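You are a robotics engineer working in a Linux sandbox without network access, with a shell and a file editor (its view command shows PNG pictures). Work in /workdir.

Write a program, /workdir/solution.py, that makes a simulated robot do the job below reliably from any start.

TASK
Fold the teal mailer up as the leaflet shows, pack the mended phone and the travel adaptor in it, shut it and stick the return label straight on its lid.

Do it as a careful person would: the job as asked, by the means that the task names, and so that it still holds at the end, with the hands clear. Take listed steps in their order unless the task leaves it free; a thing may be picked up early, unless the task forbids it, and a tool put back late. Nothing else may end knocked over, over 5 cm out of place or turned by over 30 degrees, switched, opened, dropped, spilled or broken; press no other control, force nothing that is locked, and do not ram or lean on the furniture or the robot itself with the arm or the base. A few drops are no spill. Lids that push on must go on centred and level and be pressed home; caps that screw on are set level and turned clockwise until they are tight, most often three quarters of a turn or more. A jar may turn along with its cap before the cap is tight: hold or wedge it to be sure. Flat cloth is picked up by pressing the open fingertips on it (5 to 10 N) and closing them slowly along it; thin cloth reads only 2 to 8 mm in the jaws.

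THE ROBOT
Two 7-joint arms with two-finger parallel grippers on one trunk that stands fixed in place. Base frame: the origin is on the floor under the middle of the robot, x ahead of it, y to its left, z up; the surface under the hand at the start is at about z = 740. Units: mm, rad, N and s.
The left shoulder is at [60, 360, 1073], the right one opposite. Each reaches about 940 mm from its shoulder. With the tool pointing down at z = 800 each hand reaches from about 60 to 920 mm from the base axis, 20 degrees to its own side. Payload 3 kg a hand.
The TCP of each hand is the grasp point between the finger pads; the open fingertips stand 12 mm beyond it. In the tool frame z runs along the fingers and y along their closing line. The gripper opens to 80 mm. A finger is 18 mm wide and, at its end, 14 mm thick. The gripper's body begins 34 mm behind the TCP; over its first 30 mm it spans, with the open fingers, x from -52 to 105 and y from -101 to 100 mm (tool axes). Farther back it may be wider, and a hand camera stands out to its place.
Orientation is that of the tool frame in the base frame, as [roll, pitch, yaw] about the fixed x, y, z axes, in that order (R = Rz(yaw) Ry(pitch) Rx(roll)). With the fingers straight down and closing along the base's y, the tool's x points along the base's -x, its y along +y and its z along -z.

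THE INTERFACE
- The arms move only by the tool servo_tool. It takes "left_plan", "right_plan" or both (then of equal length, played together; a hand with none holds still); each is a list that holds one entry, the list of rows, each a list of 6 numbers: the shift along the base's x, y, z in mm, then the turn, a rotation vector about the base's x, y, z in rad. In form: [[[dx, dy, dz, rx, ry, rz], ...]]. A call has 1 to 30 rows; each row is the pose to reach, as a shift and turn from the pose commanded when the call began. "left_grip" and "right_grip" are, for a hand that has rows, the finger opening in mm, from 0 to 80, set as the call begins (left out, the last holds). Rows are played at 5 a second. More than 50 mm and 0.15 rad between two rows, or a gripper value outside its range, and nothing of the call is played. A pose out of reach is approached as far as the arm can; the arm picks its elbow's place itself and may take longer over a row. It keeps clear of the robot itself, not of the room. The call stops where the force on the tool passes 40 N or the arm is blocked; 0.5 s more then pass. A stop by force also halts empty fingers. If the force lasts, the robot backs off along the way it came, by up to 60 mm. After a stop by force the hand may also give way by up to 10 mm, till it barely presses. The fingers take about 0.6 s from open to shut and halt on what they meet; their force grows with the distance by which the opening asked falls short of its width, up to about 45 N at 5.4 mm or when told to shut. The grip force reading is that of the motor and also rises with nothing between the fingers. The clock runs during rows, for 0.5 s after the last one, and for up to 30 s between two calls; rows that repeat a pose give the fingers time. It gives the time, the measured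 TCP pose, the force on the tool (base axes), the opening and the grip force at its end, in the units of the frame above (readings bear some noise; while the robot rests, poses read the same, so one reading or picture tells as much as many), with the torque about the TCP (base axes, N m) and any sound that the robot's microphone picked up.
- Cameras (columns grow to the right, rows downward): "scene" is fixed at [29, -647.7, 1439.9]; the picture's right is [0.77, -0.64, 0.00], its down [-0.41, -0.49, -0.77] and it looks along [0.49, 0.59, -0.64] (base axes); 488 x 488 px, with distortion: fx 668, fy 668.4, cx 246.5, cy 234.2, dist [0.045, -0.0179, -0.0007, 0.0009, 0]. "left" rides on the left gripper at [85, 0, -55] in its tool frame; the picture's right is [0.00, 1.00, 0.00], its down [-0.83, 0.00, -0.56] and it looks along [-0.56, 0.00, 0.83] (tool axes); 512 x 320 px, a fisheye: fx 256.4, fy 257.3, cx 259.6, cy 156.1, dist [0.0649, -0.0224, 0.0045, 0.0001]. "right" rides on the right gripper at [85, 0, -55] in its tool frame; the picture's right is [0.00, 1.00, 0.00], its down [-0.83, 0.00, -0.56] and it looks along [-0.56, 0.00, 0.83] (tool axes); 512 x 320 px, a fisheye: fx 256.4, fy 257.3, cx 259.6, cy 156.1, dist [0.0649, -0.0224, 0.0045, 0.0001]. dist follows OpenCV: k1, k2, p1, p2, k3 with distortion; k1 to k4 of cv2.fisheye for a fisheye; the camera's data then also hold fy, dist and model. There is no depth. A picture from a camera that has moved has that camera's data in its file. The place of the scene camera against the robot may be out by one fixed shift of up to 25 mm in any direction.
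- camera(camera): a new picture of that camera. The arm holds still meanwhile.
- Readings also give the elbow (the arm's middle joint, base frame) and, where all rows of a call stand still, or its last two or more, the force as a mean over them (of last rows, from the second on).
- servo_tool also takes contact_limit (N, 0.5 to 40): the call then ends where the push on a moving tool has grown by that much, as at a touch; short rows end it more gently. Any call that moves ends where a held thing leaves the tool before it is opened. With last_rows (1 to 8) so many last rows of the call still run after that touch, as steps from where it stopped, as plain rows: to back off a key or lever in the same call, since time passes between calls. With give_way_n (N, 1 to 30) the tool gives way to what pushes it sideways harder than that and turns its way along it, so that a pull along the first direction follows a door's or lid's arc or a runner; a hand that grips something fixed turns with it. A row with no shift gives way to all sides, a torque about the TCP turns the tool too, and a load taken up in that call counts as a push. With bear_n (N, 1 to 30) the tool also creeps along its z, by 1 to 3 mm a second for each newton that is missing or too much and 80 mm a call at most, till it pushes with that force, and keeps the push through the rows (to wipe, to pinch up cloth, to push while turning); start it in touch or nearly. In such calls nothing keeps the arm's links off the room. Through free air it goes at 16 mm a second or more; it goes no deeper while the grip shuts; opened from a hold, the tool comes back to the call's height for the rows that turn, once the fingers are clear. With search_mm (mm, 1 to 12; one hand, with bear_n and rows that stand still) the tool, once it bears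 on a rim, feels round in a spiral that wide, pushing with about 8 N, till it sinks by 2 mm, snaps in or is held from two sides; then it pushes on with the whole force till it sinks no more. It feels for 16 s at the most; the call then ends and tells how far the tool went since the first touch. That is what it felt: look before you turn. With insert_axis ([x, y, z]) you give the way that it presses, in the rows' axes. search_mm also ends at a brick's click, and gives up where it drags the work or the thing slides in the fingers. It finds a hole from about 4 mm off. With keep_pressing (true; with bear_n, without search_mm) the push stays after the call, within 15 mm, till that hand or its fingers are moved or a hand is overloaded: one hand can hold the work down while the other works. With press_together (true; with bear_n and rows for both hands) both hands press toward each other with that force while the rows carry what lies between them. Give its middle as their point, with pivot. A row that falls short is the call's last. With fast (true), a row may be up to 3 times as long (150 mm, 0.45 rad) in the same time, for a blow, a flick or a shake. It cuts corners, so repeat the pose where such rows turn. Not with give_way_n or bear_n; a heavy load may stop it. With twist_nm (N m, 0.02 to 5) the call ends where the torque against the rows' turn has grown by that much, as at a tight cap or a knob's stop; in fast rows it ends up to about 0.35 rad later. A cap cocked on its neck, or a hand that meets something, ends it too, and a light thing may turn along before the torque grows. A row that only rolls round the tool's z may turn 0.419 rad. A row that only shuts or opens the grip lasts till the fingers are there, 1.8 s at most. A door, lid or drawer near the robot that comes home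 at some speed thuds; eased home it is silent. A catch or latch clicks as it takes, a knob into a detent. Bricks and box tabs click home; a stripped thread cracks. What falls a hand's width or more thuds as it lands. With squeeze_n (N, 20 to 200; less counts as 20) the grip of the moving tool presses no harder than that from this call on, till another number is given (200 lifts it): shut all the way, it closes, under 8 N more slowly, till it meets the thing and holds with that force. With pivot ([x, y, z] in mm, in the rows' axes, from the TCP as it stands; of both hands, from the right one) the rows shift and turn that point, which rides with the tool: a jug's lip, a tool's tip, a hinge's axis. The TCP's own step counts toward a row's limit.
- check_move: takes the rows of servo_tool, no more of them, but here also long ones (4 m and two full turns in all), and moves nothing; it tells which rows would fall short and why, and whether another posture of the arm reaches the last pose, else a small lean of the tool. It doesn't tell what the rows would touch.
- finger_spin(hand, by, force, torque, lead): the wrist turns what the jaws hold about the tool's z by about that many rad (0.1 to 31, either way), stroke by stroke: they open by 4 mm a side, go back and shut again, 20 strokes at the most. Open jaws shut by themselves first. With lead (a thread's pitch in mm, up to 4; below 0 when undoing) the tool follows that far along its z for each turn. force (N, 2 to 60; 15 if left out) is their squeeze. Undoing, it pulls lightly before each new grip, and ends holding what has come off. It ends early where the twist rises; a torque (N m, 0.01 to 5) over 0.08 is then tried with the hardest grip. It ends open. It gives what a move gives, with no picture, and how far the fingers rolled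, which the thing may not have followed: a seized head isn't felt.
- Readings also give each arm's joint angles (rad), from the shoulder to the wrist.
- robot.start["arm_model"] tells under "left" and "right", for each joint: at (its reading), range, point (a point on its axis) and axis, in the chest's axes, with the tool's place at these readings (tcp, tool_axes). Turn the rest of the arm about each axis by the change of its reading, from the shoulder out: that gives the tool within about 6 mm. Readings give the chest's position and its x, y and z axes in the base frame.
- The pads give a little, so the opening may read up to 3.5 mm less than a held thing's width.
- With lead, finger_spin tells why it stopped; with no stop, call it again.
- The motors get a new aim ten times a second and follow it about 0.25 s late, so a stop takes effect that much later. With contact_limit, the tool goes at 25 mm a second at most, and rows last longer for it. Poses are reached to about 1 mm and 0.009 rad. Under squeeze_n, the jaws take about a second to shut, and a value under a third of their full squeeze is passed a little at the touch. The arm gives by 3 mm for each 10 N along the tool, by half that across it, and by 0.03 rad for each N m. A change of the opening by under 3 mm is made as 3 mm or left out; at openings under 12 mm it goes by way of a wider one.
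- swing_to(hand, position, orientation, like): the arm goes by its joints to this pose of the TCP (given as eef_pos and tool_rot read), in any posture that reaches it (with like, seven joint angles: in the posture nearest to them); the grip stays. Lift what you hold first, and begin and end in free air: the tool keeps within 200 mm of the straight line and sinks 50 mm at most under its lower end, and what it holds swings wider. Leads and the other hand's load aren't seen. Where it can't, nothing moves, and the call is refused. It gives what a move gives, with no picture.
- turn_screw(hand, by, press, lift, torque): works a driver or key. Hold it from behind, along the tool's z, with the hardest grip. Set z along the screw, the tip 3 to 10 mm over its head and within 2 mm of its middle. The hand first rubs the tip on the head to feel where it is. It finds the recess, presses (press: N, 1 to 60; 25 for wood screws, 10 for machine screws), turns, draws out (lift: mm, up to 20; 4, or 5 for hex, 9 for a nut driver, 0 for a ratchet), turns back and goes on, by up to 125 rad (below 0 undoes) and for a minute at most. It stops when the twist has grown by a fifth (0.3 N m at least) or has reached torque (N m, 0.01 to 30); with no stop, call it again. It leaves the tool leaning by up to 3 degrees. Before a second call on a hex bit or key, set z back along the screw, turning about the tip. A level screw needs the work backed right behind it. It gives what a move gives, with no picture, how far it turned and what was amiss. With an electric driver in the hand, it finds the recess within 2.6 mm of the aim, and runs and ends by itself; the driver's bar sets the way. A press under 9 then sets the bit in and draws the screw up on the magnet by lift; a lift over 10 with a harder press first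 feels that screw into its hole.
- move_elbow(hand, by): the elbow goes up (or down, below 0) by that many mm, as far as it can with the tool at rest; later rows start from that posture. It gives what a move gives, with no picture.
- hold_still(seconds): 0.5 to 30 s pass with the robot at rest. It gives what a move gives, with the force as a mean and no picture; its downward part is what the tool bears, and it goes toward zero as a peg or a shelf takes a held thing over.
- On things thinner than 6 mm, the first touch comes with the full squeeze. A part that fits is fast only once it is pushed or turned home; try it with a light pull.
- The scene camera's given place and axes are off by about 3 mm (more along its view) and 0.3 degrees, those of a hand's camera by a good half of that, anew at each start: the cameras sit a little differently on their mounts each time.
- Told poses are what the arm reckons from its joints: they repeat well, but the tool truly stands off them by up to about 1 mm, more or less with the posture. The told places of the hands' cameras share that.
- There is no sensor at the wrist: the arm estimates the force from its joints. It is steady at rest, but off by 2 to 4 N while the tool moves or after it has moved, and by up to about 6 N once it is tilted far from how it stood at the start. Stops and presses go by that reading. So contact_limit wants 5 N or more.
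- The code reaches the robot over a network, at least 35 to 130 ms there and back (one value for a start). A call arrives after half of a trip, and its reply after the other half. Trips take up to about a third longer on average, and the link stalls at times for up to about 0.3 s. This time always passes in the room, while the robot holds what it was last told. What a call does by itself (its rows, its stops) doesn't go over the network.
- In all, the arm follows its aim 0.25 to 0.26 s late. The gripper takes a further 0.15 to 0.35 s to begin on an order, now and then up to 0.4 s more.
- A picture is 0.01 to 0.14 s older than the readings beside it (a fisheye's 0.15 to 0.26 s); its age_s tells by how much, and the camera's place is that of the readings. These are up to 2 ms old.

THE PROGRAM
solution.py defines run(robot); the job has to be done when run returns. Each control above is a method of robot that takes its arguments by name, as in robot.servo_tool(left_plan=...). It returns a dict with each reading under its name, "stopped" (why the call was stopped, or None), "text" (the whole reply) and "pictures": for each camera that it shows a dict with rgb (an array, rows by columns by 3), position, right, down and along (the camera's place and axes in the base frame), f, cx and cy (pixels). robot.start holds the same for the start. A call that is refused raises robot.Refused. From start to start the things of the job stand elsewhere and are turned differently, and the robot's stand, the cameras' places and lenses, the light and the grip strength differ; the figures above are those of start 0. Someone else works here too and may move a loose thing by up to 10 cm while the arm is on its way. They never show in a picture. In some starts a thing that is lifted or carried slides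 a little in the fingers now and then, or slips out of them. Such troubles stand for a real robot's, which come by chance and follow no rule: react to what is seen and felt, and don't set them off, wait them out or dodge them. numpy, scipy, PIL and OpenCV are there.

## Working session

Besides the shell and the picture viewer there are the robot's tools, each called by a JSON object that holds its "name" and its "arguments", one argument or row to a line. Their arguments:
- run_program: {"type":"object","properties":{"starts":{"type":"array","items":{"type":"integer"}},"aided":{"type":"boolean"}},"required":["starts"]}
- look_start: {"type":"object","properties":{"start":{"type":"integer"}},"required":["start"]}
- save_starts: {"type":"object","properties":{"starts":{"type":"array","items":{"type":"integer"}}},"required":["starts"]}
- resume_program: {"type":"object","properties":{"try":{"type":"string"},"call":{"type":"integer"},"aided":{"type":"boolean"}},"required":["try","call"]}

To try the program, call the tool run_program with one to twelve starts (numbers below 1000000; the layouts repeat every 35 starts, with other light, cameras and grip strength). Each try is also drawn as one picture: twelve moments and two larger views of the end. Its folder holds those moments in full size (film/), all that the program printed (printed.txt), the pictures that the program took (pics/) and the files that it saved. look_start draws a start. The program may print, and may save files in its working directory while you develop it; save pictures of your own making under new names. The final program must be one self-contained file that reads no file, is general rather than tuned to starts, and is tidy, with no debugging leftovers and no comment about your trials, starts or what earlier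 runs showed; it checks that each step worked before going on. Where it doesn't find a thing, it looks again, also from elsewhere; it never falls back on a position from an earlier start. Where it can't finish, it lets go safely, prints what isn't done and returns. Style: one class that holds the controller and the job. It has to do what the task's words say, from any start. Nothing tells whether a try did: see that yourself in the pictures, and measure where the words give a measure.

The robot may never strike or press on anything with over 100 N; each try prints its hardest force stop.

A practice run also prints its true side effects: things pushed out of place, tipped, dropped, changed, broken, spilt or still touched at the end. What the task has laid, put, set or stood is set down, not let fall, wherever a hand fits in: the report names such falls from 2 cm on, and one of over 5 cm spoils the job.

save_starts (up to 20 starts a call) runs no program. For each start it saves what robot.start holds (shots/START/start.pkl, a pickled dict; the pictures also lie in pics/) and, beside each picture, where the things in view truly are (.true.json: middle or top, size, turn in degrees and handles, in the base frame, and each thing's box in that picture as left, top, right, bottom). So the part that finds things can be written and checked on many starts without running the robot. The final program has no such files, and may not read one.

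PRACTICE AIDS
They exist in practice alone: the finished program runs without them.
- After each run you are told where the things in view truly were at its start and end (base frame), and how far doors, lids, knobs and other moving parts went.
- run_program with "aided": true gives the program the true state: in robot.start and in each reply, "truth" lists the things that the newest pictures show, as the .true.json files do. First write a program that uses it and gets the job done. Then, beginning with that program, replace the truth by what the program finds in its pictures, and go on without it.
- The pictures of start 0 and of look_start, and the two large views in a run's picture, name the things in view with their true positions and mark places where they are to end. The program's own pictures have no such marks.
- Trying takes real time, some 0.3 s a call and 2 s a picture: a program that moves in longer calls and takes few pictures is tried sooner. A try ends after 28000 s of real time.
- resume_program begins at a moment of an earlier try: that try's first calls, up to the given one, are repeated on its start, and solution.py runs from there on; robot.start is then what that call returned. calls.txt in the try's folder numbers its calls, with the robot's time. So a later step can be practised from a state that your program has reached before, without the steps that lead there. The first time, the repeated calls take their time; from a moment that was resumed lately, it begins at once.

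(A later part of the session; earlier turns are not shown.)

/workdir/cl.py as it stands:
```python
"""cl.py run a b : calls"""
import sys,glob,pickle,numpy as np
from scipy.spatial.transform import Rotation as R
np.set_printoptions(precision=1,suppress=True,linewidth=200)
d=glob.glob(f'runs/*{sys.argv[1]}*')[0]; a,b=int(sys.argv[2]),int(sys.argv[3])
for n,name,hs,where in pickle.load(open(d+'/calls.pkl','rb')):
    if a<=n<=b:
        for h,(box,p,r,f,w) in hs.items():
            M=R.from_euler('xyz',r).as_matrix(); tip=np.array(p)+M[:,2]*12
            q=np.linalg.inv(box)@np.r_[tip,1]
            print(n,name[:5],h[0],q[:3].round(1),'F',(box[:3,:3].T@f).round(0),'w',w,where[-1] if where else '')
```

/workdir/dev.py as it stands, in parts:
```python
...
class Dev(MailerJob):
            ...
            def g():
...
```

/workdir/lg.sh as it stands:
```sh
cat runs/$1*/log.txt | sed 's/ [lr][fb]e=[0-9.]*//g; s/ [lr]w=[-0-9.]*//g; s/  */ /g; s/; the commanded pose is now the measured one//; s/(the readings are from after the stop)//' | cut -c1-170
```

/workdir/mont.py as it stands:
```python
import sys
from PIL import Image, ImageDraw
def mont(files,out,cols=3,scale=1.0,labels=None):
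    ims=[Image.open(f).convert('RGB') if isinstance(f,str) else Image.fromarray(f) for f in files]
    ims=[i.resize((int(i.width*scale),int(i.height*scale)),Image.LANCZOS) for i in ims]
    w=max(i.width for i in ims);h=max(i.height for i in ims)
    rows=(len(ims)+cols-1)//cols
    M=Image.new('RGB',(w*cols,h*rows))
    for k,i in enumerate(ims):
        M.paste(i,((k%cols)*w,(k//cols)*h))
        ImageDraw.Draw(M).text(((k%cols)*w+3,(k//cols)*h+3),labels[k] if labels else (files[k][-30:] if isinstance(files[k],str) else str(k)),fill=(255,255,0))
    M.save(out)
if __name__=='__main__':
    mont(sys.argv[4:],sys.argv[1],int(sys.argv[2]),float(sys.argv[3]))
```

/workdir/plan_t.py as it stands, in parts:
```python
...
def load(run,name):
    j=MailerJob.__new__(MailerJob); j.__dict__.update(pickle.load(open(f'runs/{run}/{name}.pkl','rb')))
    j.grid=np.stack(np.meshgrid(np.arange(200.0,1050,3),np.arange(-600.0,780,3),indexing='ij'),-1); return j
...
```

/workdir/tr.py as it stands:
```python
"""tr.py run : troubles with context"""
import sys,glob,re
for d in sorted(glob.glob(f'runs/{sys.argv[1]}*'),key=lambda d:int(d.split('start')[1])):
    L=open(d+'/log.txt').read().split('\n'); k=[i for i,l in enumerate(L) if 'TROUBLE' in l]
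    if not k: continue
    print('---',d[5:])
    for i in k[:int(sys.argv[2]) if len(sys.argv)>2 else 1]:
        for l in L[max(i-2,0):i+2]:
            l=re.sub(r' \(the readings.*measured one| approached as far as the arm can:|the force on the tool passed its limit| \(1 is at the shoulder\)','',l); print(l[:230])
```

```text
truly, parts that move: teal mailer right inner wall turns from 90 (shut) to 0 (open) degrees: -0 at the start, -0.2 to 112.4 on the way, 89.6 at the end; teal mailer right wall top turns from 90 (shut) to 0 (open) degrees: -0 at the start, -0.2 to 90.1 on the way, 89.8 at the end; teal mailer right outer wall turns from 90 (shut) to 0 (open) degrees: -0 at the start, -1.7 to 90.4 on the way, 89.6 at the end; teal mailer right front ear turns from 90 (shut) to 0 (open) degrees: -0 at the start, -0.4 to 137.2 on the way, 89.4 at the end; teal mailer right back ear turns from 90 (shut) to 0 (open) degrees: 0 at the start, -1.6 to 142.9 on the way, 89.5 at the end; teal mailer left inner wall turns from 90 (shut) to 0 (open) degrees: -0 at the start, -0 to 110.9 on the way, 90.4 at the end; teal mailer right lid wing turns from 90 (shut) to 0 (open) degrees: 0 at the start, -16.4 to 172 on the way, 89.7 at the end; teal mailer front wall turns from 90 (shut) to 0 (open) degrees: 0 at the start, -2 to 123.3 on the way, 89.2 at the end
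The mailer is folded, packed, shut and labelled.

start 26: the program ran to its end; ended at 1143 s after 700 calls; force stops 2, the hardest at 52 N; side effects: none; picture: runs/140_start26/film.png
truly, at the start (base frame, mm): teal mailer middle [601.0, 114.0, 741.0], turned 171.0 degrees; mended phone middle [662.0, 372.0, 748.0], turned -154.0 degrees; teal mailer inside top [600.0, 110.0, 743.0], turned 171.0 degrees; travel adaptor middle [539.0, 376.0, 751.0], turned -165.0 degrees; return label middle [538.0, -380.0, 815.0], turned -90.0 degrees; teal mailer tuck flap middle [563.0, -125.0, 741.0], turned to -0.0 degrees (shut 90.0, open 0.0); teal mailer lid middle [575.0, -49.0, 741.0], turned to -0.0 degrees (shut 90.0, open 0.0); teal mailer left lid wing middle [674.0, -64.0, 741.0], turned to 0.0 degrees (shut 90.0, open 0.0); teal mailer front wall middle [614.0, 196.0, 741.0], turned to 0.0 degrees (shut 90.0, open 0.0); teal mailer right front ear middle [508.0, 211.0, 741.0], turned to -0.0 degrees (shut 90.0, open 0.0); teal mailer right lid wing middle [476.0, -33.0, 741.0], turned to 0.0 degrees (shut 90.0, open 0.0); teal mailer back wall middle [588.0, 32.0, 741.0], turned to -0.0 degrees (shut 90.0, open 0.0); teal mailer left back ear middle [694.0, 16.0, 741.0], turned to 0.0 degrees (shut 90.0, open 0.0); teal mailer right back ear middle [482.0, 50.0, 741.0], turned to 0.0 degrees (shut 90.0, open 0.0); teal mailer left front ear middle [720.0, 177.0, 741.0], turned to -0.0 degrees (shut 90.0, open 0.0); label feeder middle [589.0, -380.0, 777.0], turned -90.0 degrees
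truly, at the end (base frame, mm): teal mailer middle [531.0, 75.0, 741.0], turned -92.0 degrees; return label middle [531.0, 57.0, 804.0], turned -91.0 degrees; label feeder middle [588.0, -380.0, 777.0], turned -90.0 degrees; teal mailer left wall top middle [534.0, 160.0, 805.0], turned to 90.1 degrees (shut 90.0, open 0.0); teal mailer left outer wall middle [534.0, 164.0, 773.0], turned to 89.6 degrees (shut 90.0, open 0.0); teal mailer left lid wing middle [535.0, 152.0, 779.0], turned to 90.9 degrees (shut 90.0, open 0.0); teal mailer left inner wall middle [534.0, 157.0, 774.0], turned to 89.2 degrees (shut 90.0, open 0.0); teal mailer left front ear middle [505.0, 161.0, 772.0], turned to 89.4 degrees (shut 90.0, open 0.0); teal mailer right wall top middle [528.0, -10.0, 805.0], turned to 89.6 degrees (shut 90.0, open 0.0); teal mailer lid middle [531.0, 75.0, 802.0], turned to 91.5 degrees (shut 90.0, open 0.0); teal mailer right outer wall middle [528.0, -13.0, 773.0], turned to 89.6 degrees (shut 90.0, open 0.0); teal mailer right inner wall middle [528.0, -6.0, 774.0], turned to 89.8 degrees (shut 90.0, open 0.0); teal mailer right lid wing middle [530.0, -2.0, 779.0], turned to 90.0 degrees (shut 90.0, open 0.0); teal mailer back wall middle [582.0, 73.0, 773.0], turned to 91.2 degrees (shut 90.0, open 0.0); teal mailer front wall middle [479.0, 77.0, 773.0], turned to 89.2 degrees (shut 90.0, open 0.0); teal mailer tuck flap middle [482.0, 77.0, 772.0], turned to 88.1 degrees (shut 90.0, open 0.0)
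truly, parts that move: teal mailer tuck flap turns from 90 (shut) to 0 (open) degrees: -0 at the start, -0 to 124.6 on the way, 88.1 at the end; teal mailer lid turns from 90 (shut) to 0 (open) degrees: -0 at the start, -65.2 to 91.5 on the way, 91.5 at the end; teal mailer left lid wing turns from 90 (shut) to 0 (open) degrees: 0 at the start, -16.3 to 172 on the way, 90.9 at the end; teal mailer front wall turns from 90 (shut) to 0 (open) degrees: 0 at the start, -0.1 to 122.1 on the way, 89.2 at the end; teal mailer right front ear turns from 90 (shut) to 0 (open) degrees: -0 at the start, -0.1 to 138.4 on the way, 89.4 at the end; teal mailer right lid wing turns from 90 (shut) to 0 (open) degrees: 0 at the start, -17 to 172 on the way, 90 at the end; teal mailer back wall turns from 90 (shut) to 0 (open) degrees: -0 at the start, -0 to 137.3 on the way, 91.2 at the end; teal mailer left back ear turns from 90 (shut) to 0 (open) degrees: 0 at the start, 0 to 144.9 on the way, 89.5 at the end
The mailer is folded, packed, shut and labelled.
```

```bash
cd /workdir; python3 tr.py 140 3 | cut -c1-210; grep -c "heard: click" runs/140*/log.txt | paste -sd' '; sh lg.sh 140_start20 | sed -n '/== roll_right/,/== raise_left/p'
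```

```text
--- 140_start12
[210] measure True 0.97 [] (2.5 0.0 0.0) -> (-1.1 1.4 -0.4)
[230] # ['stopped in row 10 (right hand):  at 40 N']
[230] TROUBLE stopped in row 10 (right hand):  at 40 N ['right_ears:1274', 'fold_ears:1257', 'move:277']
[234] state F=89.5 b=86.9 lfe=83.5 lbe=85.1 lw=-4.6 rfe=78.3 rbe=46.9 rw=-4.5 (-1.1 0.4 -0.4) l[-50.6 -53.2  35. ] F2 w3 r[109.2  28.2  32.2] F2 w3
[241] == right_ears 370 864
[247] measure True 0.81 [] (-1.5 1.0 0.0) -> (-0.6 1.7 -0.2) right front ear=6/78
[253] TROUBLE the right hand has missed the card ['right_ears:1274', 'fold_ears:1256', 'check_pinch:1087']
[257] state F=89.1 b=75.3 lfe=83.5 lbe=85.1 rfe=78.3 rbe=21.4 (-0.6 1.7 -0.2) l[-50.6 -53.7  35.6] F2 w3 r[118.6 -51.1  31.6] F1 w0
[264] == right_ears 397 936
[270] measure True 0.82 [] (-1.5 1.0 0.0) -> (-1.1 0.9 -0.2) right front ear=9/78
[276] TROUBLE the right hand has missed the card ['right_ears:1274', 'fold_ears:1256', 'check_pinch:1087']
[280] state F=89.1 b=74.6 lfe=83.5 lbe=85.1 rfe=78.3 rbe=21.4 (-1.1 0.9 -0.2) l[-50.5 -53.2  35.6] F2 w3 r[119.7 -51.3  31.5] F1 w0
--- 140_start24
[364] measure True 0.69 [0.69, 0.67, 0.69] (-2.0 -1.0 0.0) -> (0.7 0.8 0.5) left front ear=83/72
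[364] == roll_left 590 1286
[375] TROUBLE the left hand has missed the card ['roll_left:1412', 'roll_side:1347', 'pinch_wall:1358']
[379] state F=89.9 b=88.5 lfe=89.9 lbe=77.5 lo=7.5 lt=39.9 rbe=89.4 ro=89.6 rt=89.2 ri=90.2 (-0.3 0.8 0.5) l[-84.6 -10.3  23.5] F4 w3 r[ 52.1 -54.   38.1] F3 w3
[386] == raise_left 620 1404
[387] == roll_left 622 1411
[398] TROUBLE the left hand has missed the card ['roll_left:1412', 'roll_side:1347', 'pinch_wall:1358']
[402] state F=89.8 b=88.4 lfe=90.2 lbe=77.7 lo=7.2 lt=40.0 rbe=89.4 ro=89.5 rt=89.2 ri=90.2 (-1.0 -0.0 0.0) l[-84.5 -10.2  22.5] F2 w3 r[ 52.6 -52.3  38.3] F2 w3
[409] == raise_left 654 1540
[410] == roll_left 656 1547
[421] TROUBLE the left hand has missed the card ['roll_left:1412', 'roll_side:1347', 'pinch_wall:1358']
[425] state F=89.8 b=88.4 lfe=89.5 lbe=77.9 lo=7.0 lt=40.0 rbe=89.4 ro=89.5 rt=89.2 ri=90.2 (-1.0 -1.0 1.0) l[-84.7  -9.3  24. ] F3 w3 r[ 52.3 -51.3  38.6] F2 w3
runs/140_start11/log.txt:2 runs/140_start12/log.txt:0 runs/140_start13/log.txt:2 runs/140_start15/log.txt:2 runs/140_start16/log.txt:2 runs/140_start20/log.txt:2 runs/140_start22/log.txt:2 runs/140_start24/log.txt:1 runs/140_start25/log.txt:2 runs/140_start26/log.txt:2 runs/140_start6/log.txt:2 runs/140_start7/log.txt:2
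[304] == roll_right 519 1154
[311] # ["stopped in row 10 (right hand): the force on the tool changed by as much as was asked; the commanded pose now lies on the row's line, as far along as the tool g
[325] # ['heard: click']
[343] measure True 0.91 [] (0.8 -1.2 0.6) -> (-2.1 0.8 0.1) right outer=91/90 right inner=90/86
[343] == raise_left 591 1271
```

```bash
cd /workdir; python3 cl.py 140_start12 211 230; python3 cl.py 140_start24 348 375; sh lg.sh 140_start24 | sed -n '/== raise_left/,$p' | head -8; grep -h -A1 "== raise_left" runs/140_start24/log.txt | head -0; sed -n '/== raise_left/,$p' runs/140_start24/log.txt | grep measure | cut -c1-500; sed -n '/== right_ears/,$p' runs/140_start12/log.txt | grep measure | head -2 | cut -c1-500
```

```text
211 servo r [119.1  13.8 278.5] F [0. 1. 1.] w 79.4 rise:293
212 swing r [119.  -51.4 278.1] F [ 0. -1. -0.] w 79.4 swing:377
214 servo r [119.1 -51.6  86.4] F [-1. -0.  1.] w 30.2 reach:418
215 servo r [119.2 -51.6  31.4] F [-0.  1.  0.] w 30.2 fold_ears:1254
216 servo r [119.2 -51.7  31.4] F [-0.  0.  0.] w 2.9 fold_ears:1255
217 servo r [ 85.6 -17.6  31.4] F [4. 0. 0.] w 2.9 fold_ears:1257
218 servo r [ 84.6 -17.4  31.4] F [1. 0. 1.] w 14.9 release:1136
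219 servo r [ 85.4 -17.1  31.4] F [ 2. -0.  0.] w 2.9 release:1137
220 servo r [ 85.2 -18.2  31.3] F [ 0. -0. -0.] w 25.9 release:1140
221 servo r [ 47.8 -18.5  27.1] F [19. -0.  1.] w 26.2 fold_ears:1259
222 servo r [ 47.7 -18.5  27.1] F [19. -0.  2.] w 26.2 fold_ears:1259
223 servo r [ 89.7 -21.3  85.2] F [-0. -0.  0.] w 25.9 fold_ears:1260
224 servo r [ 89.6 -21.4 279.2] F [ 0. -0.  1.] w 25.9 rise:293
225 swing r [173.5  52.3 280.8] F [-0. -1.  1.] w 25.9 swing:377
227 servo r [174.4  52.9  71. ] F [-0.  1.  1.] w 46.1 reach:418
228 servo r [119.4  52.6  30.6] F [1. 0. 2.] w 46.1 fold_ears:1254
229 servo r [119.5  52.8  30.7] F [1. 0. 2.] w 2.6 fold_ears:1255
230 servo r [109.2  28.2  32.2] F [-1. -0.  1.] w 2.6 fold_ears:1257
348 servo r [ 54.4 -52.   38.5] F [-0.  1.  0.] w 2.9 hold_front:1117
349 servo r [119.6 -56.9  39. ] F [-2.  1. -1.] w 2.9 drag:1166
350 swing l [-194.   -69.6  151.3] F [1. 0. 1.] w 58.3 swing:377
352 servo l [-194.   -70.2   69.4] F [ 1. -1.  0.] w 0.0 reach:418
353 servo l [-194.   -70.3   31.7] F [ 1. -0.  0.] w 0.0 raise_side:1286
353 servo r [ 54.2 -36.6 100.4] F [ 0.  1. -2.] w 2.9 raise_side:1286
354 servo l [-192.2  -15.4   37.7] F [ 1. -1. -0.] w 0.0 raise_side:1287
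355 servo l [-190.4  -30.1   41. ] F [ 2. -1. -2.] w 0.0 raise_side:1288
355 servo r [ 53.4 -50.8  38.9] F [-1.  2.  6.] w 3.2 raise_side:1288
356 servo l [-103.8  -30.3   95.4] F [ 1. -0.  1.] w 0.0 raise_side:1289
357 servo l [-174.9  -85.5  149.8] F [ 2. -1.  1.] w 0.0 raise_side:1291
358 servo r [ 54.3 -51.3  38.1] F [ 0.  2. 15.] w 2.9 raise_side:1293
359 servo r [ 54.3 -52.1  38.2] F [-1.  1.  0.] w 2.9 raise_side:1294
360 servo l [-175.3  -86.   279.8] F [ 2. -1.  0.] w 0.0 rise:293
361 swing l [-116.3   14.6  278.2] F [-2. -1. -0.] w 0.0 swing:377
363 servo l [-117.    15.3  227.7] F [-2. -1.  1.] w 80.0 reach:418
365 servo l [-119.7   14.6  277.9] F [-2. -1. -1.] w 80.0 rise:293
366 swing l [-225.2   -9.7  279.5] F [-3.  1.  0.] w 80.0 swing:377
368 servo l [-224.9  -10.1   46. ] F [-2.  1.  0.] w 0.0 reach:418
369 servo l [-111.3   -9.9   95.9] F [-2.  1. -0.] w 0.0 roll_side:1334
370 servo l [-111.4   -9.8   95.9] F [-2.  1. -0.] w 40.0 roll_side:1336
371 servo l [-77.2 -10.2  39.6] F [-2. -0.  0.] w 40.0 roll_side:1338
372 servo l [-75.8 -10.6  29.1] F [-2. -1.  0.] w 40.0 roll_side:1345
373 servo l [-81.6 -10.4  27.6] F [-1. -0.  0.] w 24.0 roll_side:1346
374 servo l [-83.9 -10.6  23.6] F [-1. -0.  0.] w 24.0 pinch_wall:1353
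375 servo l [-84.6 -10.3  23.5] F [-4. -0.  0.] w 2.8 pinch_wall:1354
[342] == raise_left 552 1184
[364] measure True 0.69 [0.69, 0.67, 0.69] (-2.0 -1.0 0.0) -> (0.7 0.8 0.5) left front ear=83/72
[364] == roll_left 590 1286
[375] TROUBLE the left hand has missed the card ['roll_left:1412', 'roll_side:1347', 'pinch_wall:1358']
[379] state F=89.9 b=88.5 lo=7.5 lt=39.9 ro=89.6 rt=89.2 ri=90.2 (-0.3 0.8 0.5) l[-84.6 -10.3 23.5] F4 w3 r[ 52.1 -54. 38.1] F3 w3
[379] recover
[386] measure True 0.62 [0.13] (0.7 1.8 0.5) -> (0.1 0.5 0.3) front=92/90 back=86/88 lid=2/-1 flap=0/0 left front ear=83/82 left back ear=82/78 left wing=-2/-2 right back
[386] == raise_left 620 1404
[364] measure True 0.69 [0.69, 0.67, 0.69] (-2.0 -1.0 0.0) -> (0.7 0.8 0.5) left front ear=83/72
[386] measure True 0.62 [0.13] (0.7 1.8 0.5) -> (0.1 0.5 0.3) front=92/90 back=86/88 lid=2/-1 flap=0/0 left front ear=83/82 left back ear=82/78 left wing=-2/-2 right back ear=90/89 right wing=-3/-5 right outer=91/90 right top=90/89 right inner=90/90
[409] measure True 0.61 [0.17] (-0.0 -0.0 0.0) -> (0.3 -1.1 0.0) front=93/90 back=86/88 lid=2/-1 flap=-0/0 left front ear=83/82 left back ear=82/78 left wing=-2/-2 right back ear=90/89 right wing=-3/-5 right outer=91/90 right top=90/89 right inner=90/90
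[210] measure True 0.97 [] (2.5 0.0 0.0) -> (-1.1 1.4 -0.4)
[230] # ['stopped in row 10 (right hand): the force on the tool passed its limit at 40 N (the readings are from after the stop); the commanded pose is now the measured one']
```

```bash
cd /workdir; ls runs/140_start12/pics | grep png | tail -14 | head -6| tr '\n' ' '; ls runs/140_start24/pics | grep png | tail -17 | head -7 | tr '\n' ' '; a=$(ls runs/140_start12/pics/*.png | tail -16 | head -3); echo $a
```

```text
270_right.png 271_scene.png 278_right.png 284_right.png 292_scene.png 293_left.png 336_right.png 388_right.png 411_left.png 424_scene.png 425_left.png 426_right.png 427_scene.png runs/140_start12/pics/268_scene.png runs/140_start12/pics/269_left.png runs/140_start12/pics/270_right.png
```

```bash
cd /workdir; p=runs/140_start12/pics; q=runs/140_start24/pics; python3 mont.py v/a.png 3 1.2 $p/269_left.png $p/270_right.png $p/278_right.png $q/388_right.png $q/411_left.png $q/426_right.png
```

```text
(no output)
```

View /workdir/v/a.png

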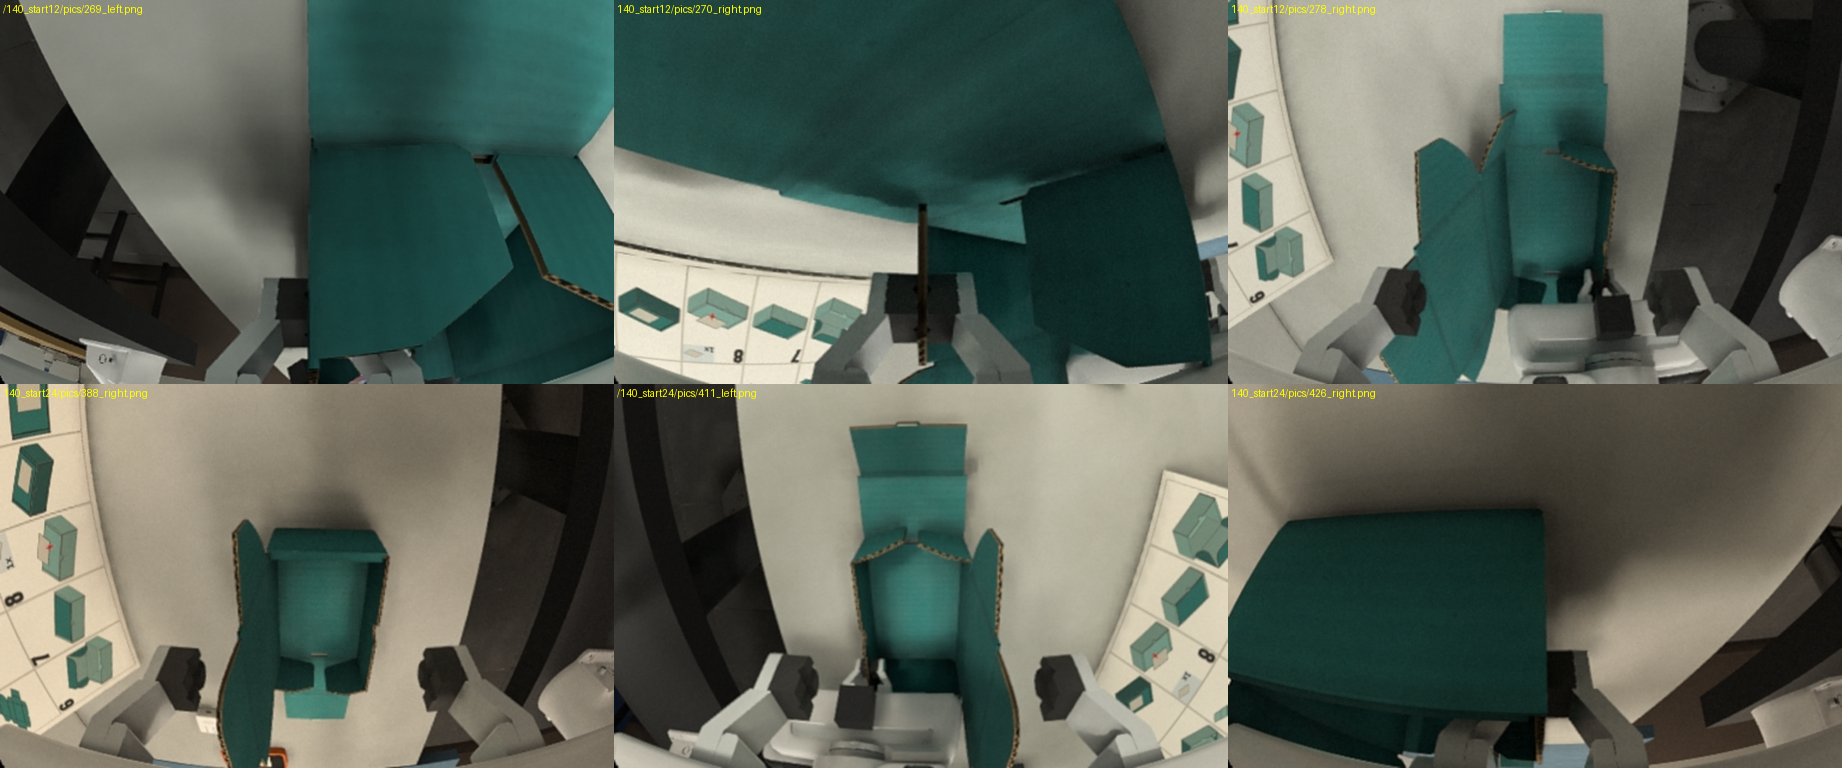

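```bash
cd /workdir; head -30 clr.py | cut -c1-220; python3 - <<'E'
import pickle,glob
for d in sorted(glob.glob('runs/140*')+glob.glob('runs/134*')):
    o=[]
    for nm,h in (('right_ears','left'),('raise_right','right'),('clamp_left','right'),('raise_left','left'),('roll_left','left')):
        try: th=pickle.load(open(f'{d}/{nm}.pkl','rb'))['th']
        except Exception: o.append('-'); continue
        n=max(t['n'] for t in th.values()); g=lambda k:('%.0f'%th['teal mailer '+k]['now']+('' if th['teal mailer '+k]['n']==n else '?'))
        o.append(g(h+' front ear')+'/'+g(h+' back ear')+(' o'+g(h+' outer wall')+' t'+g(h+' wall top') if nm in('clamp_left','roll_left') else ''))
    print(d[5:],' | '.join(o))
E
```

```text
"""static clearance of a hand against the card (offline model)"""
from sim import *
exec(''.join(open(f).read() for f in('ctl.py','arms.py','bring.py','job.py')))
class Clr:
    def __init__(s):
        s.m=build(-3000,KC,0.4,{}); s.d=mujoco.MjData(s.m); s.ft=np.zeros(6); s.G={s.m.geom(i).name:i for i in range(s.m.ngeom)}
        s.d.joint('base').qpos=[0,0,0.0015,1,0,0,0]; s.hand('left',at(0,0,2000)); s.hand('right',at(0,0,3000))
    def ang(s,**k):
        for n,a in k.items(): s.d.joint(n).qpos=a*D
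    def hand(s,h,T,w=0):
        a=s.m.joint(h+'0').qposadr[0]; q=Rot.from_matrix(T[:3,:3]).as_quat(); s.d.qpos[a:a+9]=np.r_[T[:3,3]/1000,q[3],q[:3],w/2000,w/2000]
    def gaps(s,h,parts,others):
        mujoco.mj_kinematics(s.m,s.d)
        return sorted((round(1000*mujoco.mj_geomDistance(s.m,s.d,s.G[h+'_'+p],s.G[o],0.05,s.ft),1),p,o) for p in parts for o in others)
BODY=['palm','cam','stick','l7']; FIN=['fina','finb']
134_start0 84/83? | 80/82? | 84/82? o88? t1? | 75?/73? | 85?/84? o87? t2?
134_start1 84/84? | 78/83? | 84/83? o88? t1? | 81?/79 | 85/84? o88? t1?
134_start10 82/84? | 78/85? | 83/85? o89? t1? | 79?/79? | 86?/84? o45? t1?
134_start13 84/84? | 78/84? | - | - | -
134_start18 83/85? | 80/84? | 83/84? o89? t1? | 78/73 | 85?/85? o44? t1?
134_start2 84/83? | 79/83? | 83/83? o89? t1? | 83?/79 | 85?/84? o87? t1?
134_start21 82/84? | 79/83? | 84/83? o89? t1? | 76?/72? | 85?/84? o86? t1?
134_start22 82/84? | 82/84? | - | - | -
134_start3 84/83? | 79/83? | 83/83? o88? t1? | 80?/80? | 85?/84? o87? t1?
134_start31 82/84? | 80/84? | 83/84? o89? t1? | 68/74 | 84?/84? o74? t25?
134_start5 83/84? | 78/84? | 83/84? o89? t1? | 77?/80? | 85/84? o45? t1?
134_start6 82/84? | 80/85? | - | - | -
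140_start11 81/85? | 80/86? | 85/86? o90? t1? | 78/79 | 85?/85? o85? t3?
140_start12 84/85? | - | - | - | -
140_start13 84/84? | 79/84? | 85/84? o89? t1? | 80?/79 | 86?/84? o87? t1?
140_start15 83/83? | 79/83? | 85/83? o88? t1? | 78/78 | 86?/84? o88? t1?
140_start16 83/84? | 80/84? | 85/84? o88? t1? | 81?/80 | 85?/84? o45? t1?
140_start20 82/85? | 80/84? | 85/84? o90? t1? | 78?/75? | 85?/85? o85? t3?
140_start22 82/84? | 82/84? | 85/84? o90? t1? | 81?/80? | 85?/84? o86? t3?
140_start24 82/85? | 79/85? | 85/85? o45? t1? | 69?/77? | 72/78? o6? t40?
140_start25 84/84? | 80/83? | 85/83? o88? t1? | 79/79 | 85?/84? o88? t6?
140_start26 83/84? | 81/85? | 85/85? o89? t1? | 83?/82? | 85?/84? o86? t2?
140_start6 83/84? | 79/84? | 85/85? o89? t1? | 79?/79? | 85/84? o45? t1?
140_start7 84/84? | 79/84? | 85/84? o88? t1? | 81/78 | 85?/84? o86? t1?
```

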